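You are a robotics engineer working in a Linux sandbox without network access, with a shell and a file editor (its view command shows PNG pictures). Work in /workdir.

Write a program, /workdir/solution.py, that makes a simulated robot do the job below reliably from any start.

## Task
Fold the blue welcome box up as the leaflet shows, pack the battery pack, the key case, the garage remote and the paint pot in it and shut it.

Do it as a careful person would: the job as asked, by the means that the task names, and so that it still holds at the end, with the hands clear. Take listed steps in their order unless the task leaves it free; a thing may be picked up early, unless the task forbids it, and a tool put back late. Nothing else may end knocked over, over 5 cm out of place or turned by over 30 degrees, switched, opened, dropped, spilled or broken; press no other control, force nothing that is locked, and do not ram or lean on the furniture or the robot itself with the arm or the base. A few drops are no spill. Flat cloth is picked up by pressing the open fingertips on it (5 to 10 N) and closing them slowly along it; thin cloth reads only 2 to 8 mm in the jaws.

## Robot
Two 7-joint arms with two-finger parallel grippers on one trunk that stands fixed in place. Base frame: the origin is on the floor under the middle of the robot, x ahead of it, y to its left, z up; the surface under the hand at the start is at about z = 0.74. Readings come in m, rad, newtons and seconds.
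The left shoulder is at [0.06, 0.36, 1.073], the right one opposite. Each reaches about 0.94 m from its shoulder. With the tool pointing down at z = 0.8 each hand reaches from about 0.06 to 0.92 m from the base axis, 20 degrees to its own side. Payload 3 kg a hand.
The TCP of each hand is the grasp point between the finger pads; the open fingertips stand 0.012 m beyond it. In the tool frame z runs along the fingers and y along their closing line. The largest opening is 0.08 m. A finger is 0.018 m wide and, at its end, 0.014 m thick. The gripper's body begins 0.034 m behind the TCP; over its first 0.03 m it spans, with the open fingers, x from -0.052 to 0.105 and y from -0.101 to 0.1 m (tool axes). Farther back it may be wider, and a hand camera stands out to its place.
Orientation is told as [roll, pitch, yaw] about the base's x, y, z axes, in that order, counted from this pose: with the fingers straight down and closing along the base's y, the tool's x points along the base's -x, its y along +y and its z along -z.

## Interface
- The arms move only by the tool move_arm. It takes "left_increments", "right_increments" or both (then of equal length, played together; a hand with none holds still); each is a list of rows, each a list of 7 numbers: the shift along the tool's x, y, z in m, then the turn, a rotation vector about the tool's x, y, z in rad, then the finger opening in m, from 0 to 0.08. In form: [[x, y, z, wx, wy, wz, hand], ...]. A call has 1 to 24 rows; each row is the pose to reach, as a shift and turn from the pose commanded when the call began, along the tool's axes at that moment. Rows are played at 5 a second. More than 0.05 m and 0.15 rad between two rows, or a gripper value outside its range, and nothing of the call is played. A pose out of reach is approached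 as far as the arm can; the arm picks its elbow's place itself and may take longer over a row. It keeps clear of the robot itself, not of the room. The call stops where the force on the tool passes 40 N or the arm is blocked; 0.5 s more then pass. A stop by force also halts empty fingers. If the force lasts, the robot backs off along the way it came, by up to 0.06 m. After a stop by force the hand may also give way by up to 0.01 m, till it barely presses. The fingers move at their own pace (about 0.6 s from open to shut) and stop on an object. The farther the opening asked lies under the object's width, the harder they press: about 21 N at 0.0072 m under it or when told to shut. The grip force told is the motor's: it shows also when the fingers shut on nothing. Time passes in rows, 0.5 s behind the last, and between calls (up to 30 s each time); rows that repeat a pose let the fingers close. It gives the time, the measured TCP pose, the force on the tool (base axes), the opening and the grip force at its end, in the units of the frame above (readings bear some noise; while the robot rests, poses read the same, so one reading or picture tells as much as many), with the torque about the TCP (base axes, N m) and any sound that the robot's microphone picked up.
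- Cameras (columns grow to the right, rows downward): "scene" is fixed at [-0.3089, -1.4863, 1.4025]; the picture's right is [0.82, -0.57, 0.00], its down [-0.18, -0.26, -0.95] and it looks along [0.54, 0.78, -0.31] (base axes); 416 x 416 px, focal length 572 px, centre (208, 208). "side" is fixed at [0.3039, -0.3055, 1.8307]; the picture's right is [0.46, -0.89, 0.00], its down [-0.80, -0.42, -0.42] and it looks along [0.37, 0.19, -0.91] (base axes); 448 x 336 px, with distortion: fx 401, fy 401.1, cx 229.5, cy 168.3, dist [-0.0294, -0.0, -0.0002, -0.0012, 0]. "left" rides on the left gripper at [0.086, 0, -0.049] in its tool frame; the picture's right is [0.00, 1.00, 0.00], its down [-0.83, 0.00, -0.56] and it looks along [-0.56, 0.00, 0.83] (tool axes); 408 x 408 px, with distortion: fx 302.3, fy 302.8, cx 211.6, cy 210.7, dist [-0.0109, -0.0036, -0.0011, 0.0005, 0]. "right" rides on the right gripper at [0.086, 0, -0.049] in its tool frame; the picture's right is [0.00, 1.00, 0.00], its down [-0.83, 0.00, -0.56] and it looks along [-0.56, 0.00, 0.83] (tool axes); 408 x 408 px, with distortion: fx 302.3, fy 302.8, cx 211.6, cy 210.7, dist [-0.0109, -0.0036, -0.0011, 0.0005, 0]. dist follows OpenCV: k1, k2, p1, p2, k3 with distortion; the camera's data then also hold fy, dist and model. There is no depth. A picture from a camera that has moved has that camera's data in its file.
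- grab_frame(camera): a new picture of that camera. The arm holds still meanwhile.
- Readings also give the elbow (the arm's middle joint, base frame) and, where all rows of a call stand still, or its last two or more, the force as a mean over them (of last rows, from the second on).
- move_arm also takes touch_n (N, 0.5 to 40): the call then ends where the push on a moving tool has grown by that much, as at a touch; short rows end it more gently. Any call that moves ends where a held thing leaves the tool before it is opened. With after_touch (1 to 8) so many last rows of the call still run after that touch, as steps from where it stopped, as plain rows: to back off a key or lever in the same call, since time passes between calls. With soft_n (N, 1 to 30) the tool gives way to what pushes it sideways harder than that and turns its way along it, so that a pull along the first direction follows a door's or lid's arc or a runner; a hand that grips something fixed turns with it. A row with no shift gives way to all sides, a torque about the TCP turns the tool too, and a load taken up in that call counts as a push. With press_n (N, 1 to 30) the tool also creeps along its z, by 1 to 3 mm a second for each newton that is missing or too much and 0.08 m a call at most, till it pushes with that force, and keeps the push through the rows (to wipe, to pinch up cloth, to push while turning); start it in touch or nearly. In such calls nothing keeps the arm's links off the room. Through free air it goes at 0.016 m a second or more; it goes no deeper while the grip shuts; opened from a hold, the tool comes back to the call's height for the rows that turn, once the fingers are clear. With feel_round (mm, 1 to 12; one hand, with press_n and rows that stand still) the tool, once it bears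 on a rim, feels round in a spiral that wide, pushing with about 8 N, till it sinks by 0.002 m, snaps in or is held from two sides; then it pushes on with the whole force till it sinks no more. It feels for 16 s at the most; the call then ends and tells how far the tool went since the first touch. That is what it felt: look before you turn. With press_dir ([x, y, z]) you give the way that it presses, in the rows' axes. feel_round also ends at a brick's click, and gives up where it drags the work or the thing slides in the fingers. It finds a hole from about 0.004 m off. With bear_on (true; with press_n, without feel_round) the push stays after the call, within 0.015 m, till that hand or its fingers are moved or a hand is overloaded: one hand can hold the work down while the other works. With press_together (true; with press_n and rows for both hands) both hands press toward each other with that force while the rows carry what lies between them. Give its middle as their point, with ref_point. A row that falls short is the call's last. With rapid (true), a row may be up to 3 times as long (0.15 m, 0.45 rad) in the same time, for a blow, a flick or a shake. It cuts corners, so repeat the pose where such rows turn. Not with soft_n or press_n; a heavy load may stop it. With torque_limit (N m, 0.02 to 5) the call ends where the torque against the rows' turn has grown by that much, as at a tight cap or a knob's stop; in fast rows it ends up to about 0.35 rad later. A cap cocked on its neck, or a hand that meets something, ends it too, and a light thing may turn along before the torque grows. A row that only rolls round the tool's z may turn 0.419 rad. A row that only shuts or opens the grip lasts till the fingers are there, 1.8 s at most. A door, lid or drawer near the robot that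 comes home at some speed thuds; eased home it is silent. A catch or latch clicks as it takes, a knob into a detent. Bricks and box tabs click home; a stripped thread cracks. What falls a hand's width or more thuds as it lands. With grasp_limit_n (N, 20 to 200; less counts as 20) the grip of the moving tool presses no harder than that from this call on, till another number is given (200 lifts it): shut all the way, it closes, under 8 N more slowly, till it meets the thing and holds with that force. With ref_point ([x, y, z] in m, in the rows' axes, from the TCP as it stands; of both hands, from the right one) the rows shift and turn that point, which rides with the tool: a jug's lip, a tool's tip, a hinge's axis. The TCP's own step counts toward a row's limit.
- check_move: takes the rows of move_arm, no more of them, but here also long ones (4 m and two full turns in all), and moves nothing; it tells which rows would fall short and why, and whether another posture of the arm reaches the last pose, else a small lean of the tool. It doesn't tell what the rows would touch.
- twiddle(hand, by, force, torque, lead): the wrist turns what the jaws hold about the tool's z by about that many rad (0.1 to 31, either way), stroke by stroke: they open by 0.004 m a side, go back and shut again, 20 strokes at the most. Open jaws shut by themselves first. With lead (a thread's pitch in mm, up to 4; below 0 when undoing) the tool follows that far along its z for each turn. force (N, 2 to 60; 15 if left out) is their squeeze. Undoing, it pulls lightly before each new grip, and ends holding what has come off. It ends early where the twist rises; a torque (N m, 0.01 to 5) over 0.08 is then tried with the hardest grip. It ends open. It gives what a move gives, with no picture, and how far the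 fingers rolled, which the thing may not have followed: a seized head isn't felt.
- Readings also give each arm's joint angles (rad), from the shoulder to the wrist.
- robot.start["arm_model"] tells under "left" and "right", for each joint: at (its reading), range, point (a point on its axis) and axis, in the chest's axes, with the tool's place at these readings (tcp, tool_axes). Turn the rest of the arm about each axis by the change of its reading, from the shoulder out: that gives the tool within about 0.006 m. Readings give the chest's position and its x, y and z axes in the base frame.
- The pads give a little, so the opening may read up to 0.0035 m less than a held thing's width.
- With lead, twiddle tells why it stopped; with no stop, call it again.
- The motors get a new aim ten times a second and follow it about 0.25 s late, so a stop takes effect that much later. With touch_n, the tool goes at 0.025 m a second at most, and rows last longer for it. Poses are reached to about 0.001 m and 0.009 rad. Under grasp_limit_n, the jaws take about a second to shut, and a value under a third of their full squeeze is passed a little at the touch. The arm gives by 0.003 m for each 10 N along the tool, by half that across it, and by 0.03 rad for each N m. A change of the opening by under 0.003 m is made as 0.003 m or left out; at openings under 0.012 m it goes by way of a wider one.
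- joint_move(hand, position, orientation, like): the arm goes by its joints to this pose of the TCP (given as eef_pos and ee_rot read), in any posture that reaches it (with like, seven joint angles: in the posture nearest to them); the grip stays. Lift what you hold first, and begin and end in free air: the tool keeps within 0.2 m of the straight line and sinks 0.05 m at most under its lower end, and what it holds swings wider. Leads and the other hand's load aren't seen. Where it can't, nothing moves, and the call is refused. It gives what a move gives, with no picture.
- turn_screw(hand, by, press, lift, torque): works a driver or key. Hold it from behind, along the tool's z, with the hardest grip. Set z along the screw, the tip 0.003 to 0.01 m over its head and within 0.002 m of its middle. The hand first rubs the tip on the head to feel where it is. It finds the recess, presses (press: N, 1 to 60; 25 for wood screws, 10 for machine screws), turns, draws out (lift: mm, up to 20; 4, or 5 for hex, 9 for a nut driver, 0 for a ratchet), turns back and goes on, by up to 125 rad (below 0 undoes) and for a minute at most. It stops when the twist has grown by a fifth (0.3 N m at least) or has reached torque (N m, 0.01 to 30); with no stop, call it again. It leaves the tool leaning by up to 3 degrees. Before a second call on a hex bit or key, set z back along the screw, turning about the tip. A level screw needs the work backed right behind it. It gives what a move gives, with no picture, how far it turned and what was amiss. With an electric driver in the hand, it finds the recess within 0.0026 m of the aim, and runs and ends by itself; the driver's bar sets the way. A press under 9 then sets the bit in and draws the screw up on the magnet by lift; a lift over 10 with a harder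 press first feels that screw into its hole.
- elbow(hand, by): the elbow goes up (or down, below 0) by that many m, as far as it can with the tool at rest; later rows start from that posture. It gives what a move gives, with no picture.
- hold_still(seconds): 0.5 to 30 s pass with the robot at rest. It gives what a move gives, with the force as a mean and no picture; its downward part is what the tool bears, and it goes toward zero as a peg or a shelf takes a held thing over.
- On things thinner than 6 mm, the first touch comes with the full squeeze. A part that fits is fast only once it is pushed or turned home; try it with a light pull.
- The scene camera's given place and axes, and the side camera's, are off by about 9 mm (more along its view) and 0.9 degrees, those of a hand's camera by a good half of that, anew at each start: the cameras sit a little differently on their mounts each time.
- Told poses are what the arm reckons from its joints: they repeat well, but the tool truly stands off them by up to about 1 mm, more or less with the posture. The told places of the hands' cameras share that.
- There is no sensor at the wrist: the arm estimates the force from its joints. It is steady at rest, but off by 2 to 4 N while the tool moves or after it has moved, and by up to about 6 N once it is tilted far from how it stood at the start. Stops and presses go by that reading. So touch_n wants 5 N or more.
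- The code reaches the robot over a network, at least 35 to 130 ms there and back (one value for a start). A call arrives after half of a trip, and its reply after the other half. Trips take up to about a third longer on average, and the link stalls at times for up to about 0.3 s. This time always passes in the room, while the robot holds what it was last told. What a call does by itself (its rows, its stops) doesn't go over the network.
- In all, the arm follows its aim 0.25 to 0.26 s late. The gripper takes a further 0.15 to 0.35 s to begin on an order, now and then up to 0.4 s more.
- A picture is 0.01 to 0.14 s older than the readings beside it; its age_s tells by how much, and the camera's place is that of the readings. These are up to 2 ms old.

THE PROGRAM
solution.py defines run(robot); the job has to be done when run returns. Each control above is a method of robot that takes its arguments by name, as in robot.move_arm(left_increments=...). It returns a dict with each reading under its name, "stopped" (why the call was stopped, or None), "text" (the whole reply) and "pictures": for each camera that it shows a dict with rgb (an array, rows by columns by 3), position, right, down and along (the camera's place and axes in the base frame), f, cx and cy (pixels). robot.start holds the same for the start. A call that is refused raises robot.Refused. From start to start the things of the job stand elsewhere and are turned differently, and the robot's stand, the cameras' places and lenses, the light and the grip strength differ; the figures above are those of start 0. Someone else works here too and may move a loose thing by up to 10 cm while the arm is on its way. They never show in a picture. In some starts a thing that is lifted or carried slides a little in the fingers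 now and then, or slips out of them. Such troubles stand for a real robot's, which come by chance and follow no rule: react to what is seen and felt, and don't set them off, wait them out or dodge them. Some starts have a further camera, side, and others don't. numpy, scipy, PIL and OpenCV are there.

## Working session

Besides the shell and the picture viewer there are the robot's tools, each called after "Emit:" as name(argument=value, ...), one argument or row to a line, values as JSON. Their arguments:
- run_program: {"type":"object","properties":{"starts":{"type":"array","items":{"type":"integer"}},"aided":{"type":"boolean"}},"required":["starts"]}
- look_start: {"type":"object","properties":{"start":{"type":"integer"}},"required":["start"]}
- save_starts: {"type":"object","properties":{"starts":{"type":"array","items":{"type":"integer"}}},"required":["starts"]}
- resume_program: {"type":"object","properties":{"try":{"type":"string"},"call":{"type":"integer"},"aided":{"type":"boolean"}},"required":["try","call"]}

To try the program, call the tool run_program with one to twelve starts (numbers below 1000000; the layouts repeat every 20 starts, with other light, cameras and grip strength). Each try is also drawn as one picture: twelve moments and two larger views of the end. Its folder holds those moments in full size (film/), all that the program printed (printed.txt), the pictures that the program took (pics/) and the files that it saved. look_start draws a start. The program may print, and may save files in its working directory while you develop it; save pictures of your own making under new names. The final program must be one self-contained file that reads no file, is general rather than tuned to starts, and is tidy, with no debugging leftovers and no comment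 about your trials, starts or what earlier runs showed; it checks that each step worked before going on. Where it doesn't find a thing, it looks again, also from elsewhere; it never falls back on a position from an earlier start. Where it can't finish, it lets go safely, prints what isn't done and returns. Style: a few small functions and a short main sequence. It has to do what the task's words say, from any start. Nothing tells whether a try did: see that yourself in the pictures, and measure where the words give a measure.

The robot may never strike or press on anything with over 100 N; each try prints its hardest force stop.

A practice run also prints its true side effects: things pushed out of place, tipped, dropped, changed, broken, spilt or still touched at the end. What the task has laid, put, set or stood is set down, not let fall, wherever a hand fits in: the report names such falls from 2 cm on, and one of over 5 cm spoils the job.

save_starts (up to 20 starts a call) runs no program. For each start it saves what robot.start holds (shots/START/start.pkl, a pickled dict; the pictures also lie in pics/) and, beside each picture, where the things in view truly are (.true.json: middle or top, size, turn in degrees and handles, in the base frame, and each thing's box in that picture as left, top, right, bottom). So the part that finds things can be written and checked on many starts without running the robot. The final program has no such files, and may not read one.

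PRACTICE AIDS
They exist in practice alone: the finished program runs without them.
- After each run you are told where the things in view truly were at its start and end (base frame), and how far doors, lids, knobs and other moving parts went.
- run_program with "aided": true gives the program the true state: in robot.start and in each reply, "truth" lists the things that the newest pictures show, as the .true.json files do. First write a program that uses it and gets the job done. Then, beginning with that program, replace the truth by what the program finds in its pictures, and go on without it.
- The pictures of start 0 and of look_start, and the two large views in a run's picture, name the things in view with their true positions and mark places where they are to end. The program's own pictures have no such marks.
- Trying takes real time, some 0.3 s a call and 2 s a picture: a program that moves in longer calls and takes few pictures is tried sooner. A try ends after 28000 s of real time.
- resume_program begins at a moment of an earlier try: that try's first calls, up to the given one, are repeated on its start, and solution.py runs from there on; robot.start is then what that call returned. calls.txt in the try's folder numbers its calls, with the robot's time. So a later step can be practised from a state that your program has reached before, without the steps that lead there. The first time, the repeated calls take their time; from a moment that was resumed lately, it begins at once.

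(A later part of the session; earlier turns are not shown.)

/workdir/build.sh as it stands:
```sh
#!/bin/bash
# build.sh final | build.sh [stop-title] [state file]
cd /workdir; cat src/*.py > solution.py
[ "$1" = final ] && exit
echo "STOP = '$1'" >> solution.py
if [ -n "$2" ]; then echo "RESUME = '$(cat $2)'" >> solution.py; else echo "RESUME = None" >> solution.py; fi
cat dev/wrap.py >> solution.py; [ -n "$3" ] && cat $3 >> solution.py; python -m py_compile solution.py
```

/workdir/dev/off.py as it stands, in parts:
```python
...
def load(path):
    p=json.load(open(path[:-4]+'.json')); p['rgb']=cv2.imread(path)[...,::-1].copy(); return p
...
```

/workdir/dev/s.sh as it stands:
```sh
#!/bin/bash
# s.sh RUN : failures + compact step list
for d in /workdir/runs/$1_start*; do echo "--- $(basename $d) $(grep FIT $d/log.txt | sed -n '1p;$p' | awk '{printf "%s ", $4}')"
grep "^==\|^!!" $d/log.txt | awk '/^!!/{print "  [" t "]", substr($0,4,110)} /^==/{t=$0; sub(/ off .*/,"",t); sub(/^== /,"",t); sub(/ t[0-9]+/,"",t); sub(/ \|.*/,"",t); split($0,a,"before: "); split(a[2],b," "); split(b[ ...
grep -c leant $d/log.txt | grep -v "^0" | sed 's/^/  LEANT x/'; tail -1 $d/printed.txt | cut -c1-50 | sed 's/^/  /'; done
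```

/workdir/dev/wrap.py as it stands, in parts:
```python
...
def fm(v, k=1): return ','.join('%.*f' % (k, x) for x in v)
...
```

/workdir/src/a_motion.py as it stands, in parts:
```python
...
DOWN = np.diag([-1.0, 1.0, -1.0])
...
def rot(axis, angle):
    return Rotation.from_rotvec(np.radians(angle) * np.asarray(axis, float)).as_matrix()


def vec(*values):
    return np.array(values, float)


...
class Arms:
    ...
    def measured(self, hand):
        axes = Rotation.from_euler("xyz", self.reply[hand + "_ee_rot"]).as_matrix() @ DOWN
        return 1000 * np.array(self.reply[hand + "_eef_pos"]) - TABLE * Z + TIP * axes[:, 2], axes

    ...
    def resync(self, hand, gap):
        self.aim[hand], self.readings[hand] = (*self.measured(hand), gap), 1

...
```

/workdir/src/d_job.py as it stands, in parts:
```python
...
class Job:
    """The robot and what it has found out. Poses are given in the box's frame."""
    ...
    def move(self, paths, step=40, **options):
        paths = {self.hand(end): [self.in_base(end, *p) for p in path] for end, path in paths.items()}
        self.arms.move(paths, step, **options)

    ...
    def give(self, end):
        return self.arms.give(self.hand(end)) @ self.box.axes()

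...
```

```bash
cd /workdir && dev/s.sh 047; grep -n "latch_front\|tabs do not" runs/047_start1/log.txt runs/047_start26/log.txt runs/047_start20/log.txt | cut -c1-220
```

```text
--- 047_start1 468.2,-69.3,3.0 445.3,-57.2,-1.2 
  [#14 make room] #20 stopped in row 5 (left hand): the force on the tool changed by as much as was asked; the commanded pose no
  [#14 make room] #37 stopped in row 3 (left hand): the held thing left the tool; the commanded pose is now the measured one
  [#154 fold the walls] #218 the tabs do not click home
  [#154 fold the walls] #236 a pose is out of the left hand's reach
  [#154 fold the walls] #239 a pose is out of the left hand's reach
  [#154 fold the walls] #266 the sides are not upright
  [#154 fold the walls] #281 stopped in row 2 (left hand): the force on the tool passed its limit at 40 N (the readings are from after
  [#154 fold the walls] #282 stopped in row 2 (left hand): the arm was blocked (hand on something outside); the commanded pose is now 
  END #285 gap 33#280 wall 504#57 j6 0.05 -0.06
  LEANT x1
  Not done: fold the walls, fold the flap, crease th
--- 047_start20 582.4,-33.4,-33.6 554.2,-39.4,0.7 
  [#61 fold the near front ear] #63 stopped in row 4 (left hand): the force on the tool passed its limit at 40 N (the readings are from after 
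  [#290 pack the battery pack] #295 stopped in row 2 (left hand): the arm was blocked; the commanded pose is now the measured one
  [#290 pack the battery pack] #308 stopped in row 3 (left hand): the arm was blocked; the commanded pose is now the measured one
  [#290 pack the battery pack] #321 stopped in row 3 (left hand): the arm was blocked; the commanded pose is now the measured one
  [#290 pack the battery pack] #334 stopped in row 3 (left hand): the arm was blocked; the commanded pose is now the measured one
  END #336 gap 8#286 wall 556#323 j6 0.01 -0.48
  LEANT x10
  Not done: pack the battery pack, pack the key case
--- 047_start22 
  [#14 make room] #24 a pose is out of the left hand's reach
  [#14 make room] #25 a pose is out of the left hand's reach
  [#14 make room] #28 stopped in row 2 (left hand): the arm was blocked (forearm on something outside); the commanded pose is no
  [#14 make room] #29 stopped in row 2 (left hand): the arm was blocked; the commanded pose is now the measured one
  [#14 make room] #30 stopped in row 1 (left hand): the arm was blocked (forearm on something outside); the commanded pose is no
  [#14 make room] #33 stopped in row 2 (left hand): the arm was blocked (forearm on something outside); the commanded pose is no
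  [#14 make room] #34 stopped in row 2 (left hand): the arm was blocked (forearm on something outside); the commanded pose is no
  [#14 make room] #35 stopped in row 1 (left hand): the arm was blocked (forearm on something outside); the commanded pose is no
  [#14 make room] #38 stopped in row 1 (left hand): the arm was blocked (forearm on something outside); the commanded pose is no
  [#14 make room] #39 stopped in row 1 (left hand): the arm was blocked (forearm on something outside); the commanded pose is no
  [#14 make room] #40 stopped in row 1 (left hand): the arm was blocked (forearm on something outside); the commanded pose is no
  [#14 make room] #43 stopped in row 1 (left hand): the arm was blocked (forearm on something outside); the commanded pose is no
  [#14 make room] #44 stopped in row 1 (left hand): the arm was blocked (forearm on something outside); the commanded pose is no
  END #44 gap 241#7 wall 548#34 j6 0.02 0.66
  LEANT x15
  Not done: make room, fold the near front ear, slid
--- 047_start23 435.9,20.2,-0.2 489.9,-64.2,9.9 
  [#14 make room] #24 a pose is out of the right hand's reach
  [#14 make room] #26 a pose is out of the right hand's reach
  [#270 fold the near wing] #275 a pose is out of the left hand's reach
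  [#270 fold the near wing] #284 a pose is out of the right hand's reach
  [#270 fold the near wing] #293 a pose is out of the right hand's reach
  [#270 fold the near wing] #302 a pose is out of the right hand's reach
  END #304 gap 42#242 wall 515#296 j6 -0.01 -0.02
  Not done: fold the near wing, fold the far wing, p
--- 047_start26 457.8,-93.5,26.9 421.8,-77.3,6.1 
  [#109 fold the walls] #174 the tabs do not click home
  [#109 fold the walls] #203 stopped in row 1 (right hand): the force on the tool passed its limit at 40 N (the readings are from afte
  [#109 fold the walls] #232 stopped in row 1 (right hand): the force on the tool passed its limit at 40 N (the readings are from afte
  [#109 fold the walls] #261 stopped in row 1 (right hand): the force on the tool passed its limit at 40 N (the readings are from afte
  END #265 gap 46#246 wall 498#44 j6 -0.01 0.02
  Not done: fold the walls, fold the flap, crease th
--- 047_start30 448.4,131.6,-3.8 420.6,40.6,-0.4 
  [#45 fold the near front ear] #58 stopped in row 16 (left hand): the force on the tool passed its limit at 47 N (the readings are from after
  [#45 fold the near front ear] #81 a pose is out of the left hand's reach
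  [#45 fold the near front ear] #99 a pose is out of the left hand's reach
  [#200 fold the walls] #217 stopped in row 4 (right hand): the arm was blocked (hand on something outside); the commanded pose is now
  [#200 fold the walls] #219 a pose is out of the right hand's reach
  [#200 fold the walls] #221 a pose is out of the right hand's reach
  [#200 fold the walls] #222 a pose is out of the right hand's reach
  [#200 fold the walls] #223 a pose is out of the right hand's reach
  [#200 fold the walls] #226 a pose is out of the right hand's reach
  [#200 fold the walls] #227 a pose is out of the right hand's reach
  [#200 fold the walls] #228 a pose is out of the right hand's reach
  [#200 fold the walls] #231 a pose is out of the right hand's reach
  [#200 fold the walls] #232 a pose is out of the right hand's reach
  [#200 fold the walls] #233 a pose is out of the right hand's reach
  [#200 fold the walls] #236 a pose is out of the right hand's reach
  [#200 fold the walls] #237 a pose is out of the right hand's reach
  END #237 gap -46#155 wall 541#156 j6 -0.04 -0.02
  LEANT x1
  Not done: fold the walls, fold the flap, crease th
runs/047_start1/log.txt:101:  #211 latch_front R[-0,-94,27 d0.2,1.8,1.0 F-1,0,1 g11] fw=90 iw=102 wt=71 @455.8,-44.8,-0.5
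runs/047_start1/log.txt:102:  #212 latch_front R[-0,-94,23 d0.3,1.3,2.6 F1,2,4 g31] fw=88 iw=92 ls=87 rs=87 wt=63 @456.5,-45.0,-0.2
runs/047_start1/log.txt:103:  #213 latch_front R[-0,-94,27 d0.4,0.1,-0.9 F0,1,-4 g9] fw=90 iw=113 ls=88 rs=88 wt=67 @455.8,-45.6,-0.5
runs/047_start1/log.txt:104:  #214 latch_front R[-0,-94,-6 d2.4,0.1,11.0 F-3,-6,29 g9] iw=101 wt=80
runs/047_start1/log.txt:105:  #215 latch_front R[-0,-94,23 d0.3,-0.2,0.0 F-0,-0,-1 g30] iw=99 heard: click, click
runs/047_start1/log.txt:106:  #216 latch_front R[-0,-94,27 d0.1,0.1,-1.2 F0,2,-4 g9] bw=1 iw=100
runs/047_start1/log.txt:107:  #217 latch_front R[-0,-94,-6 d2.6,0.2,11.0 F-3,-5,28 g9]
runs/047_start1/log.txt:108:  #218 latch_front R[-0,-94,23 d-0.2,0.5,0.2 F-1,-1,-1 g30] iw=98
runs/047_start1/log.txt:109:!! #218 the tabs do not click home
runs/047_start26/log.txt:79:  #166 latch_front R[1,-96,27 d0.1,0.4,-0.5 F2,2,-2 g9] fw=90 iw=110 wt=70 @428.5,-66.0,6.3
runs/047_start26/log.txt:80:  #167 latch_front R[1,-96,-6 d2.5,0.1,11.4 F-1,-4,31 g9] iw=102 ls=89 rs=89 wt=79
runs/047_start26/log.txt:81:  #168 latch_front R[1,-96,23 d-0.4,0.2,-0.1 F1,-1,1 g30] iw=99 wt=80 heard: click, click
runs/047_start26/log.txt:82:  #169 latch_front R[1,-96,27 d-0.1,0.3,-1.0 F3,2,0 g9] iw=100
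runs/047_start26/log.txt:83:  #170 latch_front R[1,-96,-6 d2.9,0.3,11.3 F-3,-5,28 g9]
runs/047_start26/log.txt:84:  #171 latch_front R[1,-96,23 d-0.3,0.0,0.0 F3,-0,0 g30] iw=99
runs/047_start26/log.txt:85:  #172 latch_front R[1,-96,27 d-0.2,0.1,-0.5 F4,2,-0 g9] iw=100
runs/047_start26/log.txt:86:  #173 latch_front R[1,-96,-6 d2.6,0.3,11.3 F-0,-4,30 g9]
runs/047_start26/log.txt:87:  #174 latch_front R[1,-96,23 d0.1,0.2,-0.2 F2,1,0 g30] iw=99
runs/047_start26/log.txt:88:!! #174 the tabs do not click home
runs/047_start20/log.txt:101:  #202 latch_front R[-0,-94,28 d-0.2,-1.5,-0.7 F-0,-2,-2 g9] fw=90 iw=111 wt=69
runs/047_start20/log.txt:102:  #203 latch_front R[-0,-96,-5 d1.9,0.2,10.9 F-5,-3,21 g9] iw=103 wt=77
runs/047_start20/log.txt:103:  #204 latch_front R[-0,-94,24 d0.1,-0.2,0.4 F0,0,-2 g30] iw=100 wt=79
runs/047_start20/log.txt:104:  #205 latch_front R[-0,-94,28 d-0.5,-1.5,-0.9 F1,-2,-2 g9] iw=101
runs/047_start20/log.txt:105:  #206 latch_front R[-0,-96,-5 d2.6,0.5,10.7 F-3,-1,22 g9] iw=100 wt=81 heard: click, click
runs/047_start20/log.txt:106:  #207 latch_front R[-0,-96,4 d0.8,-0.6,1.9 F2,-0,2 g30] iw=98 @547.8,-44.6,0.4
```

```bash
cd /workdir && ls runs/047_start22 | head -30; head -c 2500 runs/047_start22/calls.txt; python - <<'E'
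import pickle,numpy as np
np.set_printoptions(suppress=True,precision=4,linewidth=200)
s=pickle.load(open('shots/0/start.pkl','rb'))
for h in ('left','right'):
    m=s['arm_model'][h]
    for k,v in m.items(): print(h,k,np.array(v))
E
```

```text
calls.txt
film
film.png
log.txt
pics
printed.txt
solution.py
state014.txt
1 2.5 s move_arm
2 2.6 s grab_frame
3 2.6 s grab_frame
4 5.4 s move_arm
5 5.4 s grab_frame
6 5.5 s grab_frame
7 10.2 s move_arm
8 11.1 s move_arm
9 11.2 s grab_frame
10 11.2 s grab_frame
11 14.2 s move_arm
12 14.9 s move_arm
13 15.0 s grab_frame
14 15.0 s grab_frame
15 20.9 s move_arm
16 23.3 s move_arm
17 23.3 s grab_frame
18 24.6 s move_arm
19 25.6 s move_arm
20 27.1 s move_arm
21 28.8 s move_arm
22 29.9 s move_arm
23 32.4 s move_arm
24 33.3 s move_arm
25 34.0 s move_arm
26 35.5 s move_arm
27 36.7 s move_arm
28 38.6 s move_arm
29 40.1 s move_arm
30 40.9 s move_arm
31 42.5 s move_arm
32 44.4 s move_arm
33 46.0 s move_arm
34 47.7 s move_arm
35 49.3 s move_arm
36 50.5 s move_arm
37 52.4 s move_arm
38 53.3 s move_arm
39 54.0 s move_arm
40 54.9 s move_arm
41 56.0 s move_arm
42 57.9 s move_arm
43 59.5 s move_arm
44 60.2 s move_arm
left at [ 0.2279 -0.1764  0.1054  2.4213  0.0241  0.8966  0.3161]
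left range [[-2.8623  2.8623]
 [-1.7279  1.7279]
 [-2.8623  2.8623]
 [ 0.1047  3.0369]
 [-2.8623  2.8623]
 [-0.576   3.1241]
 [-3.6477  2.0769]]
left point [[0.06   0.36   0.    ]
 [0.06   0.36   0.    ]
 [0.006  0.3725 0.3111]
 [0.0827 0.3458 0.3255]
 [0.4159 0.2345 0.15  ]
 [0.4159 0.2345 0.15  ]
 [0.4995 0.207  0.0429]]
left axis [[ 0.      0.     -1.    ]
 [ 0.226   0.9741  0.    ]
 [ 0.171  -0.0397 -0.9845]
 [ 0.3256  0.9453  0.0185]
 [-0.7419  0.2433  0.6248]
 [ 0.3114  0.9503 -0.0004]
 [ 0.0007  0.0002  1.    ]]
left slides [False False False False False False False]
left tcp [ 0.4994  0.207  -0.0571]
left tool_axes [[-1.      0.0006  0.0007]
 [ 0.0007  1.     -0.0002]
 [-0.0007 -0.0002 -1.    ]]
right at [-0.0094 -0.0417 -0.0038  2.1358  0.0002  1.0481 -0.0124]
right range [[-2.8623  2.8623]
 [-1.7279  1.7279]
 [-2.8623  2.8623]
 [ 0.1047  3.0369]
 [-2.8623  2.8623]
 [-0.576   3.1241]
 [-3.6477  2.0769]]
right point [[ 0.06   -0.36    0.    ]
 [ 0.06   -0.36    0.    ]
 [ 0.0468 -0.3599  0.3157]
 [ 0.1292 -0.361   0.3192]
 [ 0.503  -0.366   0.1987]
 [ 0.503  -0.366   0.1987]
 [ 0.591  -0.3671  0.0917]]
right axis [[ 0.      0.      1.    ]
 [ 0.0095  1.      0.    ]
 [-0.0417  0.0004  0.9991]
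 [ 0.0134  0.9999  0.0002]
 [ 0.8661 -0.0115 -0.4997]
 [ 0.0135  0.9999  0.0003]
 [-0.0005  0.0003 -1.    ]]
right slides [False False False False False False False]
right tcp [ 0.5909 -0.3671 -0.0083]
right tool_axes [[-1.      0.0011  0.0005]
 [ 0.0011  1.      0.0003]
 [-0.0005  0.0003 -1.    ]]
```

```bash
cd /workdir && grep -n "reach" runs/047_start22/log.txt runs/047_start23/log.txt runs/047_start30/log.txt runs/047_start1/log.txt | grep -v "!!" | cut -c10-330 | head -24; sed -n 1,16p runs/047_start22/log.txt | cut -c1-200
```

```text
start22/log.txt:9:  #24 set_down L[-6,552,60 d0.0,0.0,0.0 F-2,-1,-2 g52] left hand out of reach, approached as far as the arm can: row 1 (row 1: the arm would meet the robot's body; short by 0.004 m and 0.0 rad)
start22/log.txt:11:  #25 let_go L[-6,551,59 d0.0,0.0,0.0 F-1,-1,-1 g52] left hand out of reach, approached as far as the arm can: row 1 (row 1: the arm would meet the robot's body; short by 0.003 m and 0.0 rad)
start23/log.txt:9:  #24 set_down R[-92,-352,61 d0.0,0.0,0.0 F0,2,1 g44] right hand out of reach, approached as far as the arm can: row 1 (row 1: the arm would meet the robot's body; short by 0.005 m and 0.0 rad)
start23/log.txt:12:  #26 let_go R[-92,-352,61 d0.0,0.0,0.0 F0,1,1 g44] right hand out of reach, approached as far as the arm can: row 1 (row 1: the arm would meet the robot's body; short by 0.005 m and 0.0 rad)
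start23/log.txt:140:  #275 hover L[-47,301,144 d0.0,0.0,0.0 F1,1,2 g0] left hand out of reach, approached as far as the arm can: row 2 (row 2: the arm would meet the other arm; short by 0.015 m and 0.017 rad)
start23/log.txt:144:  #284 hover R[-30,25,209 d0.0,0.0,0.0 F-1,1,2 g80] right hand out of reach, approached as far as the arm can: row 11 (row 11: the arm would meet the other arm; short by 0.022 m and 0.07 rad)
start23/log.txt:149:  #293 hover R[-32,25,210 d0.0,0.0,0.0 F1,0,-0 g80] right hand out of reach, approached as far as the arm can: row 11 (row 11: the arm would meet the other arm; short by 0.022 m and 0.07 rad)
start23/log.txt:154:  #302 hover R[-31,25,210 d0.0,0.0,0.0 F-2,2,1 g80] right hand out of reach, approached as far as the arm can: row 11 (row 11: the arm would meet the other arm; short by 0.022 m and 0.07 rad)
start30/log.txt:30:  #72 reach L[-116,-131,8 d-0.7,0.4,0.5 F0,-1,1 g0] rfe=7
start30/log.txt:38:  #81 fold_over L[-113,-146,37 d0.0,0.0,0.0 F-0,-2,2 g0] rfe=46 left hand out of reach, approached as far as the arm can: row 11 (row 11: the arm would meet the other arm; short by 0.004 m and 0.0 rad)
start30/log.txt:42:  #95 reach L[-116,-130,8 d-0.8,1.0,0.3 F0,-2,2 g0] rfe=7
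start30/log.txt:46:  #99 reach L[-113,-167,47 d0.0,0.0,0.0 F-0,-2,2 g0] left hand out of reach, approached as far as the arm can: row 3 (row 3: the arm would meet the other arm; short by 0.019 m and 0.0 rad)
start30/log.txt:50:  #113 reach L[-116,-130,8 d-0.4,1.1,-0.5 F-0,-0,-1 g0] rfe=5
start30/log.txt:105:  #219 let_go R[-22,24,4 d0.0,0.0,0.0 F2,-2,2 g80] right hand out of reach, approached as far as the arm can: row 1 (row 1: the arm would meet the other arm; short by 0.011 m and 0.0 rad)
start30/log.txt:107:  #221 lift R[-21,24,48 d0.0,0.0,0.0 F3,-2,-2 g80] right hand out of reach, approached as far as the arm can: row 2 (row 2: the arm would meet the other arm; short by 0.018 m and 0.0 rad)
start30/log.txt:109:  #222 lift R[-21,24,48 d0.0,0.0,0.0 F2,-2,-2 g80] right hand out of reach, approached as far as the arm can: row 1 (row 1: the arm would meet the other arm; short by 0.027 m and 0.0 rad)
start30/log.txt:111:  #223 lift R[-21,24,48 d0.0,0.0,0.0 F2,-2,-2 g80] right hand out of reach, approached as far as the arm can: row 1 (row 1: the arm would meet the other arm; short by 0.036 m and 0.0 rad)
start30/log.txt:115:  #226 lift R[-21,24,52 d0.0,0.0,0.0 F2,-3,-2 g80] right hand out of reach, approached as far as the arm can: row 1 (row 1: the arm would meet the other arm; short by 0.024 m and 0.0 rad)
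start30/log.txt:117:  #227 lift R[-21,24,52 d0.0,0.0,0.0 F2,-3,-2 g80] right hand out of reach, approached as far as the arm can: row 1 (row 1: the arm would meet the other arm; short by 0.039 m and 0.0 rad)
start30/log.txt:119:  #228 lift R[-21,24,52 d0.0,0.0,0.0 F2,-3,-2 g80] right hand out of reach, approached as far as the arm can: row 1 (row 1: the arm would meet the other arm; short by 0.034 m and 0.0 rad)
start30/log.txt:123:  #231 lift R[-21,24,53 d0.0,0.0,0.0 F2,-3,-2 g80] right hand out of reach, approached as far as the arm can: row 1 (row 1: the arm would meet the other arm; short by 0.038 m and 0.0 rad)
start30/log.txt:125:  #232 lift R[-21,24,53 d0.0,0.0,0.0 F2,-3,-2 g80] right hand out of reach, approached as far as the arm can: row 1 (row 1: the arm would meet the other arm; short by 0.039 m and 0.0 rad)
start30/log.txt:127:  #233 lift R[-21,24,53 d0.0,0.0,0.0 F2,-3,-2 g80] right hand out of reach, approached as far as the arm can: row 1 (row 1: the arm would meet the other arm; short by 0.034 m and 0.0 rad)
start30/log.txt:131:  #236 lift R[-21,24,53 d0.0,0.0,0.0 F2,-3,-2 g80] right hand out of reach, approached as far as the arm can: row 1 (row 1: the arm would meet the other arm; short by 0.039 m and 0.0 rad)
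== #0 t0 find the blank off 0.0,0.0,0.0 0.0,0.0,0.0 | before: gap 0#0 wall 0#0 j6 0.00,0.00
  #7 hover R[-30,-90,170 d0.1,-0.3,0.5 F-0,0,-0 g80] L[-30,250,170 d-0.5,-0.4,-0.1 F-1,0,2 g80] @536.1,-156.0,19.3
== #14 t15 make room off 0.0,0.0,0.0 0.0,0.0,0.0 | before: gap 241#7 wall 487#1 j6 0.62,0.66
  #19 lower L[15,440,28 d-0.0,-0.2,-0.1 F-0,-1,0 g80]
  #20 lower L[15,440,6 d-0.6,0.1,-0.2 F0,-1,-0 g80]
  #21 pick_up L[15,440,6 d-0.7,0.1,0.0 F-0,-1,0 g52]
  #22 pick_up L[15,440,75 d-0.9,0.2,-0.2 F-2,1,1 g52]
!! #24 a pose is out of the left hand's reach
  #24 set_down L[-6,552,60 d0.0,0.0,0.0 F-2,-1,-2 g52] left hand out of reach, approached as far as the arm can: row 1 (row 1: the arm would meet the robot's body; short by 0.004 m and 0.0 rad)
!! #25 a pose is out of the left hand's reach
  #25 let_go L[-6,551,59 d0.0,0.0,0.0 F-1,-1,-1 g52] left hand out of reach, approached as far as the arm can: row 1 (row 1: the arm would meet the robot's body; short by 0.003 m and 0.0 rad)
  #26 let_go L[-6,551,59 d0.3,0.5,-0.8 F-1,-0,0 g65]
  #27 let_go R[-147,-102,200 d0.0,0.0,0.0 F-0,-0,-1 g80]
!! #28 stopped in row 2 (left hand): the arm was blocked (forearm on something outside); the commanded pose is now the measured one
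  #28 lift L[-6,553,79 d0.0,0.0,0.0 F-0,-1,0 g65] the left forearm leant on something, up to 59 N hardest press of base, trunk or arm so far: 33 N stopped in row 2 (left hand): the arm was blocked (fo
!! #29 stopped in row 2 (left hand): the arm was blocked; the commanded pose is now the measured one
```

```bash
cd /workdir && python - <<'E'
import json,glob,numpy as np
for s in range(20):
    T={}
    for f in glob.glob(f'shots/{s}/pics/*.true.json'):
        d=json.load(open(f))
        for t in (d if isinstance(d,list) else d.get('things',d.get('truth',[]))): T[t['name']]=t
    out=[]
    for n,t in T.items():
        if 'box ' in n and 'lid'!=n[-3:]: continue
        c=t.get('centre') or t.get('top') or t.get('middle')
        out.append('%s(%d,%d)'%(n.split()[-1][:4] if 'leaf' not in n else 'leaf',c[0]*1000,c[1]*1000))
    print(s,*sorted(out))
E
```

```text
0 box(582,-35) case(591,-370) lid(713,162) pack(596,366) pot(755,363) remo(625,-560)
1 box(469,-68) case(520,-384) lid(456,168) pack(460,355) pot(775,292) remo(600,-301)
2 box(536,-156) case(595,-515) lid(458,67) pack(406,264) pot(500,294) remo(467,-418)
3 box(435,20) case(373,-235) leaf(779,192) lid(436,256) pack(683,533) pot(472,527) remo(552,-288)
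4 box(543,-105) case(524,-435) leaf(863,101) lid(478,122) pack(418,344) pot(546,356) remo(713,-350)
5 box(638,-42) case(592,-341) lid(597,191) pack(665,384) pot(553,383) remo(588,-478)
6 box(458,-94) case(488,-431) leaf(745,77) lid(351,117) pack(428,443) pot(328,512) remo(609,-318)
7 box(459,-10) case(446,-398) leaf(792,65) lid(381,213) pack(460,401) pot(631,151) remo(717,-285)
8 box(510,-53) case(606,-316) lid(489,182) pack(555,378) pot(714,418) remo(548,-416)
9 box(466,65) case(642,-305) lid(564,280) pack(426,471) pot(521,499) remo(715,-151)
10 box(449,132) case(395,-320) lid(433,-104) pack(546,409) pot(604,490) remo(576,-310)
11 box(555,20) case(608,-233) lid(532,255) pack(566,461) pot(704,388) remo(592,-393)
12 box(522,-104) case(592,-489) leaf(862,-147) lid(570,128) pack(579,457) pot(605,335) remo(724,-79)
13 box(603,-135) case(607,-408) lid(531,90) pack(562,476) pot(520,400) remo(425,-297)
14 box(491,-100) case(654,-414) leaf(789,-114) lid(482,136) pack(709,257) pot(543,389) remo(377,-301)
15 box(567,81) case(587,-189) lid(437,279) pack(546,432) pot(598,589) remo(454,-142)
16 box(654,49) case(524,-255) lid(685,283) pack(644,500) pot(433,373) remo(682,-321)
17 box(543,-107) case(752,-246) lid(575,127) pack(574,475) pot(612,356) remo(527,-409)
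18 box(564,-51) case(721,-334) lid(444,152) pack(589,476) pot(539,326) remo(533,-327)
19 box(491,19) case(446,-292) leaf(856,-9) lid(554,247) pack(430,463) pot(491,548) remo(767,-312)
```

```bash
cd /workdir && cat > tmp/x1.py <<'E'
def _run(robot):
    job = Job(robot); a = job.arms
    def show(h, tag=''):
        print(tag, fm(a.measured(h)[0], 0), 'q', fm(a.reply[h + '_joint angles'], 2), 'el', fm(1000*np.array(a.reply[h + '_elbow']), 0), 't%.1f' % a.reply['clock'])
    def go(h, p, yaw, R=np.eye(3), tag=''):
        try: a.move({h: [(vec(*p), R @ rot(Z, yaw) @ DOWN, 80)]})
        except Failure as f: print('FAIL', [l[60:] for l in a.reply['text'].split('\n') if 'reach' in l])
        show(h, tag)
    h = 'right'
    show(h)
    for x in (560, 480, 440, 420, 400, 380, 360, 340, 380, 420, 460, 500, 560): go(h, (x, -330, 80), 90)
    print('diag')
    for r in (560, 480, 440, 400, 380, 360, 340, 320, 300, 340, 380, 420, 460, 500, 560): go(h, (60 + .8 * r, -360 + .6 * r, 80), 90)
    print('still')
    for _ in range(2):
        a.move({h: [a.aim[h]] * 10}); show(h)
    print('joint_move')
    for q3 in (0.5, -0.5, 0):
        q = np.array(a.reply[h + '_joint angles']); like = q.copy(); like[0] += q[2] - q3; like[2] = q3; like[4] = 0
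        try:
            a.reply = robot.joint_move(hand=h, position=a.reply[h + '_eef_pos'], orientation=a.reply[h + '_ee_rot'], like=like.tolist()); a.resync(h, 80)
        except robot.Refused as e: print('refused', e)
        show(h, 'like ' + fm(like, 2))
        for r in (520, 480, 560): go(h, (60 + .8 * r, -360 + .6 * r, 80), 90)
    print(a.reply['text'])
E
./build.sh '' '' tmp/x1.py
```

```text
(no output)
```

Emit:
run_program(
  starts=[8],
)

```text
start 8: the program ran to its end; ended at 51 s after 42 calls; force stops 0; side effects: none; picture: runs/048_start8/film.png
truly, at the start (base frame, m): blue welcome box middle [0.51, -0.053, 0.741], turned 5.0 degrees; battery pack middle [0.555, 0.378, 0.748], turned 77.0 degrees; blue welcome box inside top [0.51, -0.052, 0.743], turned 5.0 degrees; key case middle [0.606, -0.316, 0.749], turned -86.0 degrees; garage remote middle [0.548, -0.416, 0.748], turned 29.0 degrees; paint pot middle [0.714, 0.418, 0.75], turned -119.0 degrees; blue welcome box lid middle [0.489, 0.182, 0.741], turned to 0.0 degrees (shut 90.0, open 0.0); blue welcome box right lid wing middle [0.595, 0.195, 0.741], turned to 0.0 degrees (shut 90.0, open 0.0); blue welcome box lid flap middle [0.48, 0.293, 0.741], turned to 0.0 degrees (shut 90.0, open 0.0); blue welcome box left lid wing middle [0.384, 0.176, 0.741], turned to 0.0 degrees (shut 90.0, open 0.0); blue welcome box back wall middle [0.5, 0.067, 0.741], turned to -0.0 degrees (shut 90.0, open 0.0); blue welcome box inner wall middle [0.526, -0.228, 0.741], turned to 0.0 degrees (shut 90.0, open 0.0); blue welcome box right back ear middle [0.615, 0.077, 0.741], turned to 0.0 degrees (shut 90.0, open 0.0); blue welcome box wall top middle [0.524, -0.201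, 0.741], turned to -0.0 degrees (shut 90.0, open 0.0); blue welcome box front wall middle [0.521, -0.174, 0.741], turned to -0.0 degrees (shut 90.0, open 0.0); blue welcome box left front ear middle [0.406, -0.186, 0.741], turned to -0.0 degrees (shut 90.0, open 0.0)
truly, at the end (base frame, m): blue welcome box middle [0.51, -0.053, 0.741], turned 5.0 degrees; battery pack middle [0.555, 0.378, 0.748], turned 77.0 degrees; blue welcome box inside top [0.51, -0.052, 0.743], turned 5.0 degrees; key case middle [0.606, -0.316, 0.749], turned -86.0 degrees; garage remote middle [0.548, -0.416, 0.748], turned 29.0 degrees; paint pot middle [0.714, 0.418, 0.75], turned -119.0 degrees; blue welcome box back wall middle [0.5, 0.067, 0.741], turned to -0.0 degrees (shut 90.0, open 0.0); blue welcome box right side middle [0.626, -0.043, 0.741], turned to 0.0 degrees (shut 90.0, open 0.0); blue welcome box left side middle [0.395, -0.064, 0.741], turned to 0.0 degrees (shut 90.0, open 0.0); blue welcome box right back ear middle [0.615, 0.077, 0.741], turned to 0.0 degrees (shut 90.0, open 0.0); blue welcome box left back ear middle [0.385, 0.056, 0.741], turned to 0.0 degrees (shut 90.0, open 0.0); blue welcome box front wall middle [0.521, -0.174, 0.741], turned to -0.0 degrees (shut 90.0, open 0.0); blue welcome box wall top middle [0.524, -0.201, 0.741], turned to -0.0 degrees (shut 90.0, open 0.0); blue welcome box right front ear middle [0.636, -0.165, 0.741], turned to -0.0 degrees (shut 90.0, open 0.0); blue welcome box left front ear middle [0.406, -0.186, 0.741], turned to -0.0 degrees (shut 90.0, open 0.0); blue welcome box inner wall middle [0.526, -0.228, 0.741], turned to 0.0 degrees (shut 90.0, open 0.0)
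truly, parts that move: blue welcome box lid turns from 90 (shut) to 0 (open) degrees: 0 at the start, 0 to 0 on the way, 0 at the end; blue welcome box right lid wing turns from 90 (shut) to 0 (open) degrees: 0 at the start, 0 to 0 on the way, 0 at the end; blue welcome box lid flap turns from 90 (shut) to 0 (open) degrees: 0 at the start, 0 to 0 on the way, 0 at the end; blue welcome box left lid wing turns from 90 (shut) to 0 (open) degrees: 0 at the start, 0 to 0 on the way, 0 at the end; blue welcome box back wall turns from 90 (shut) to 0 (open) degrees: -0 at the start, -0 to -0 on the way, -0 at the end; blue welcome box inner wall turns from 90 (shut) to 0 (open) degrees: 0 at the start, 0 to 0 on the way, 0 at the end; blue welcome box right back ear turns from 90 (shut) to 0 (open) degrees: 0 at the start, 0 to 0 on the way, 0 at the end; blue welcome box wall top turns from 90 (shut) to 0 (open) degrees: -0 at the start, -0 to -0 on the way, -0 at the end
0 el -5,-202,1352 t24.1
 300,-180,81 q -0.56,-0.48,1.54,2.93,1.16,0.53,-1.71 el -17,-214,1355 t24.9
 331,-156,80 q -0.78,-0.49,1.68,2.81,1.10,0.55,-1.69 el 6,-192,1347 t25.8
 363,-132,80 q -0.96,-0.52,1.81,2.69,1.07,0.59,-1.67 el 25,-170,1337 t26.8
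 395,-108,80 q -1.10,-0.58,1.91,2.57,1.05,0.65,-1.66 el 41,-149,1322 t27.7
 428,-84,80 q -1.21,-0.66,1.97,2.44,1.04,0.71,-1.64 el 55,-129,1303 t28.7
 460,-60,80 q -1.32,-0.72,2.02,2.31,1.03,0.77,-1.62 el 73,-113,1286 t29.6
 508,-24,79 q -1.46,-0.82,2.09,2.10,1.01,0.86,-1.57 el 102,-94,1258 t30.6
still
 508,-24,80 q -1.46,-0.82,2.09,2.11,1.01,0.85,-1.57 el 102,-94,1258 t33.1
 508,-24,80 q -1.46,-0.82,2.09,2.11,1.01,0.85,-1.57 el 102,-94,1258 t35.7
joint_move
like 0.13,-0.82,0.50,2.11,0.00,0.85,-1.57 508,-24,80 q 0.61,0.42,0.03,2.18,-0.02,0.53,-0.92 el 227,-241,1327 t39.9
 476,-48,80 q 0.61,0.34,0.03,2.33,-0.03,0.47,-0.91 el 209,-253,1343 t40.8
 443,-73,80 q 0.60,0.26,0.04,2.47,-0.03,0.42,-0.91 el 191,-266,1357 t41.8
 508,-25,80 q 0.60,0.43,0.04,2.18,-0.03,0.55,-0.90 el 228,-241,1327 t43.0
like 1.14,0.43,-0.50,2.18,0.00,0.55,-0.90 507,-25,80 q 0.93,0.44,-0.27,2.18,0.22,0.55,-1.07 el 202,-208,1325 t44.2
 476,-47,80 q 0.94,0.35,-0.27,2.33,0.21,0.48,-1.07 el 187,-225,1342 t45.0
 444,-72,81 q 0.95,0.27,-0.28,2.46,0.19,0.42,-1.06 el 172,-242,1356 t45.9
 508,-24,80 q 0.90,0.44,-0.25,2.18,0.20,0.55,-1.07 el 204,-211,1325 t47.1
like 0.65,0.44,0.00,2.18,0.00,0.55,-1.07 508,-24,80 q 0.75,0.42,-0.10,2.18,0.08,0.54,-0.98 el 216,-227,1327 t48.2
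 476,-48,80 q 0.75,0.34,-0.10,2.33,0.08,0.47,-0.98 el 200,-241,1343 t49.1
 444,-72,80 q 0.75,0.26,-0.10,2.47,0.07,0.41,-0.97 el 183,-256,1357 t50.1
 508,-24,80 q 0.73,0.43,-0.08,2.18,0.07,0.55,-0.98 el 218,-228,1326 t51.2
clock: 51.2
left_eef_pos: [0.5279, 0.2289, 0.9833]
left_ee_rot: [0.0, 0.0, 0.002]
left_force: [0.6, 1.5, 1.5]
left_torque: [-0.16, -0.02, -0.13]
left_finger_gap: 0.0799
left_gripper_force: 0.0
left_joint angles: [0.187, -0.065, 0.086, 2.391, 0.007, 0.813, 0.269]
left_elbow: [0.119, 0.3421, 1.3939]
right_eef_pos: [0.5078, -0.0238, 0.8316]
right_ee_rot: [0.005, 0.002, 1.569]
right_force: [-0.9, -0.7, -0.1]
right_torque: [0.14, -0.22, 0.03]
right_finger_gap: 0.0799
right_gripper_force: 0.0
right_joint angles: [0.728, 0.428, -0.08, 2.176, 0.07, 0.545, -0.976]
right_elbow: [0.2179, -0.2282, 1.3257]
right joints allow a turn about the tool's z of: [3.665, -3.316]
chest position: [-0.0003, -0.0001, 1.073]
chest axes: [[1.0, 0.0, 0.0001], [0.0, 1.0, 0.0], [-0.0001, 0.0, 1.0]]
```

```bash
cd /workdir && head -26 runs/048_start8/printed.txt
```

```text
 502,-254,284 q 0.10,-0.24,0.13,2.43,0.04,0.95,0.20 el 65,-349,1399 t0.0
 559,-331,80 q -0.02,0.30,0.07,2.39,-0.04,0.45,-1.49 el 233,-357,1350 t3.0
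 480,-330,81 q -0.02,0.14,0.08,2.66,-0.03,0.34,-1.48 el 187,-356,1374 t4.1
 439,-330,79 q -0.02,0.07,0.09,2.78,-0.02,0.29,-1.48 el 163,-354,1383 t5.1
 419,-330,80 q -0.02,0.02,0.10,2.85,-0.01,0.27,-1.49 el 150,-353,1387 t5.8
 400,-330,80 q -0.01,-0.02,0.10,2.90,0.01,0.26,-1.49 el 137,-353,1390 t6.6
 380,-329,80 q -0.00,-0.06,0.11,2.96,0.03,0.24,-1.50 el 123,-351,1393 t7.3
 360,-330,80 q 0.01,-0.10,0.11,3.02,0.06,0.22,-1.51 el 109,-351,1396 t8.1
 340,-330,81 q -1.01,-0.56,1.50,2.98,1.25,0.59,-2.29 el 44,-179,1344 t11.1
 380,-330,80 q -1.24,-0.54,1.63,2.86,1.18,0.59,-2.28 el 83,-176,1342 t12.0
 420,-330,80 q -1.43,-0.55,1.75,2.74,1.13,0.61,-2.27 el 115,-172,1334 t13.0
 459,-330,80 q -1.58,-0.61,1.84,2.62,1.11,0.67,-2.27 el 141,-162,1320 t13.9
 500,-330,81 q -1.71,-0.66,1.92,2.50,1.09,0.72,-2.25 el 167,-157,1305 t14.9
 559,-330,80 q -1.89,-0.75,2.00,2.31,1.06,0.79,-2.22 el 206,-154,1280 t15.9
diag
 508,-24,80 q -1.45,-0.84,2.08,2.10,1.02,0.87,-1.57 el 100,-92,1255 t18.0
 444,-72,81 q -1.26,-0.70,1.99,2.38,1.05,0.74,-1.64 el 61,-120,1294 t19.2
 412,-96,80 q -1.15,-0.63,1.93,2.51,1.07,0.68,-1.66 el 45,-137,1311 t20.1
 380,-120,80 q -1.02,-0.58,1.85,2.63,1.09,0.64,-1.68 el 27,-155,1325 t21.1
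 363,-132,81 q -0.94,-0.55,1.80,2.69,1.10,0.61,-1.69 el 19,-167,1333 t21.8
 348,-144,80 q -0.87,-0.52,1.75,2.75,1.11,0.58,-1.70 el 13,-178,1340 t22.6
 332,-156,80 q -0.78,-0.49,1.68,2.81,1.12,0.56,-1.70 el 5,-191,1347 t23.4
 316,-168,80 q -0.67,-0.48,1.61,2.87,1.13,0.54,-1.70 el -5,-202,1352 t24.1
 300,-180,81 q -0.56,-0.48,1.54,2.93,1.16,0.53,-1.71 el -17,-214,1355 t24.9
 331,-156,80 q -0.78,-0.49,1.68,2.81,1.10,0.55,-1.69 el 6,-192,1347 t25.8
 363,-132,80 q -0.96,-0.52,1.81,2.69,1.07,0.59,-1.67 el 25,-170,1337 t26.8
```

```bash
cd /workdir; python - <<'E'
import json,glob,numpy as np
for s in (3,6,7,14):
    for f in glob.glob(f'shots/{s}/pics/*.true.json'):
        d=json.load(open(f))
        L=[t for t in (d if isinstance(d,list) else d.get('things',d.get('truth',[]))) if 'leaf' in t['name']]
        if L: print(s,L[0]); break
E
ls runs/047_start26/film runs/047_start26/*.jpg | head -40
```

```text
3 {'name': 'leaflet', 'centre': [0.779, 0.192, 0.873], 'size': [0.42, 0.193, 0.265], 'yaw': -83.0, 'tilt': 0, 'foot_top_z': [0.74, 1.005], 'box': [167, -4, 320, 88]}
6 {'name': 'leaflet', 'centre': [0.745, 0.077, 0.873], 'size': [0.42, 0.193, 0.265], 'yaw': -81.0, 'tilt': 0, 'foot_top_z': [0.74, 1.005], 'box': [178, 239, 339, 330]}
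7 {'name': 'leaflet', 'centre': [0.792, 0.065, 0.873], 'size': [0.42, 0.193, 0.265], 'yaw': -96.0, 'tilt': 0, 'foot_top_z': [0.74, 1.005], 'box': [107, 1, 269, 115]}
14 {'name': 'leaflet', 'centre': [0.789, -0.114, 0.873], 'size': [0.42, 0.193, 0.265], 'yaw': -80.0, 'tilt': 0, 'foot_top_z': [0.74, 1.005], 'box': [239, 21, 425, 127]}
runs/047_start26/fit018.jpg
runs/047_start26/fit038.jpg
runs/047_start26/fit048.jpg
runs/047_start26/fit068.jpg
runs/047_start26/fit089.jpg
runs/047_start26/fit109.jpg
runs/047_start26/fit122.jpg
runs/047_start26/fit133.jpg
runs/047_start26/fit149.jpg
runs/047_start26/fit160.jpg
runs/047_start26/fit184.jpg
runs/047_start26/fit195.jpg
runs/047_start26/fit213.jpg
runs/047_start26/fit224.jpg
runs/047_start26/fit242.jpg
runs/047_start26/fit253.jpg

runs/047_start26/film:
00_0s.png
01_31s.png
02_46s.png
03_69s.png
04_95s.png
05_114s.png
06_148s.png
07_178s.png
08_221s.png
09_283s.png
10_334s.png
11_412s.png
```

View /workdir/runs/047_start26/film.png

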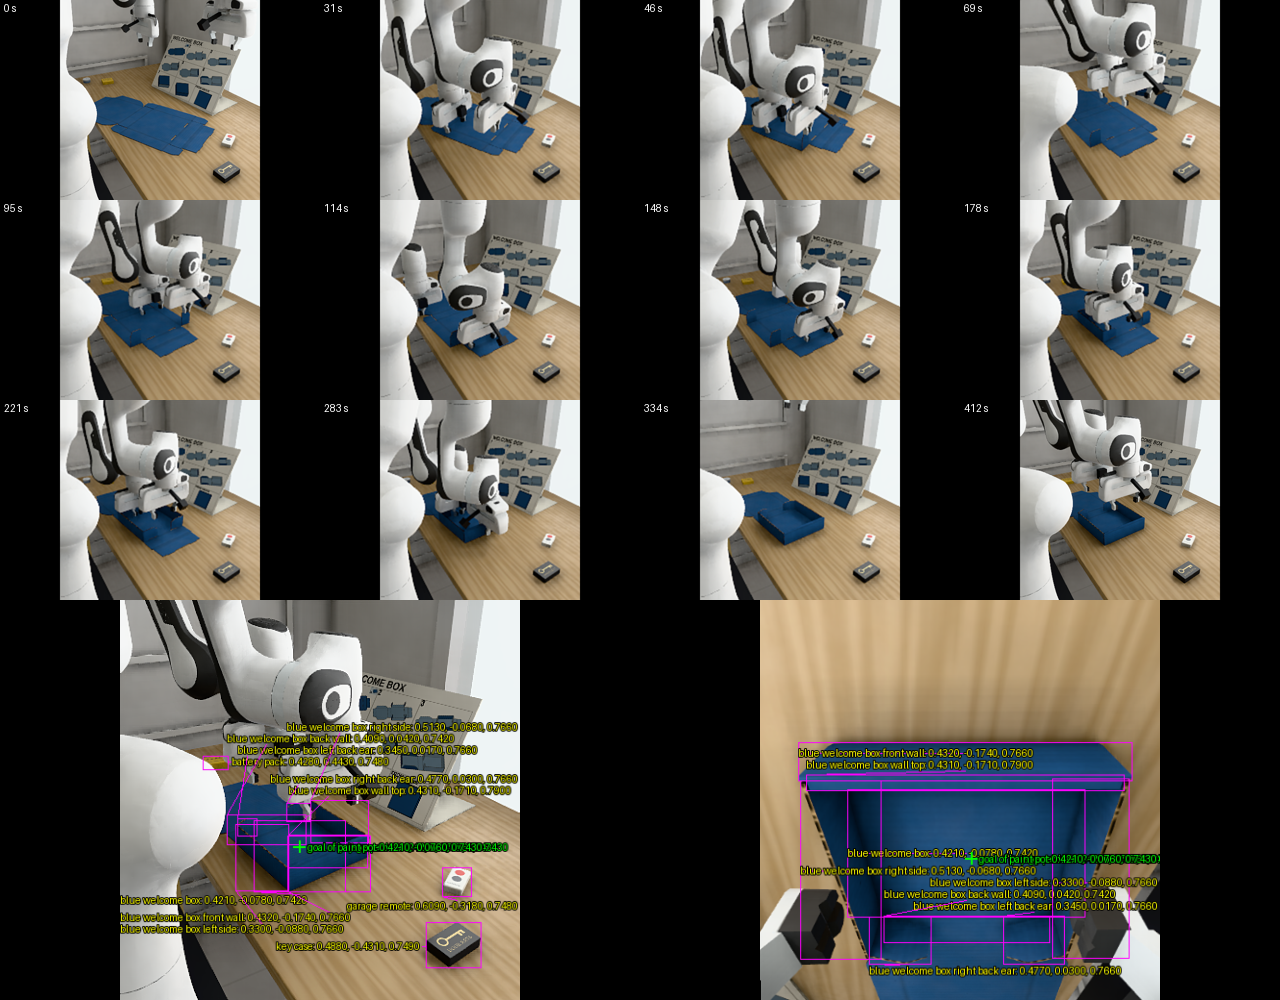

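```bash
cd /workdir && cat > tmp/x1.py <<'E'
def _run(robot):
    job = Job(robot); a = job.arms
    def show(h, tag=''):
        print(tag, fm(a.measured(h)[0], 0), 'q', fm(a.reply[h + '_joint angles'], 2), 'el', fm(1000*np.array(a.reply[h + '_elbow']), 0), 't%.1f' % a.reply['clock'], 'give', fm(a.give(h)))
    def go(h, p, yaw, R=np.eye(3), tag='', quiet=False):
        try: a.move({h: [(vec(*p), R @ rot(Z, yaw) @ DOWN, 80)]})
        except Failure as f: print('FAIL', f, [l[60:] for l in a.reply['text'].split('\n') if 'reach' in l])
        if not quiet: show(h, tag)
    def up(h):
        try: a.reply = robot.elbow(hand=h, by=0.3); print([l for l in a.reply['text'].split('\n') if not l.startswith(('clock', 'left_', 'right_', 'chest'))])
        except robot.Refused as e: print('refused', e)
        show(h, 'UP')
    h = 'right'
    go(h, (500, -330, 80), 90); up(h)
    go(h, (335, -330, 80), 90); go(h, (480, -250, 170), 90); up(h); up(h)
    for r in (320, 350):
        print('r', r)
        p = vec(60 + .85 * r, -360 + .527 * r, 0)
        go(h, p + (0, 0, 85), 90); go(h, p + (0, 0, 9), 90)
        for k in range(3): a.move({h: [a.aim[h]] * 6})
        show(h, 'still')
        for d in ((0, 20, 40), (0, 60, 60), (0, 110, 20), (0, 60, 85)): go(h, p + d, 90)
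        go(h, (480, -250, 170), 90); up(h)
    h = 'left'; print('left')
    for p, l in (((380, 250, 85), 0), ((380, 250, 12), -13), ((420, 250, 40), -13), ((450, 250, 12), -13), ((450, 250, 85), 0), ((500, 250, 170), 0)): go(h, p, -90, rot(X, l))
    up(h)
    for p in ((310, 380, 170), (310, 380, 75), (310, 380, 9), (310, 380, 75)): go(h, p, 0, rot(Y, 20))
    go(h, (500, 250, 170), 0)
E
./build.sh '' '' tmp/x1.py
```

```text
(no output)
```

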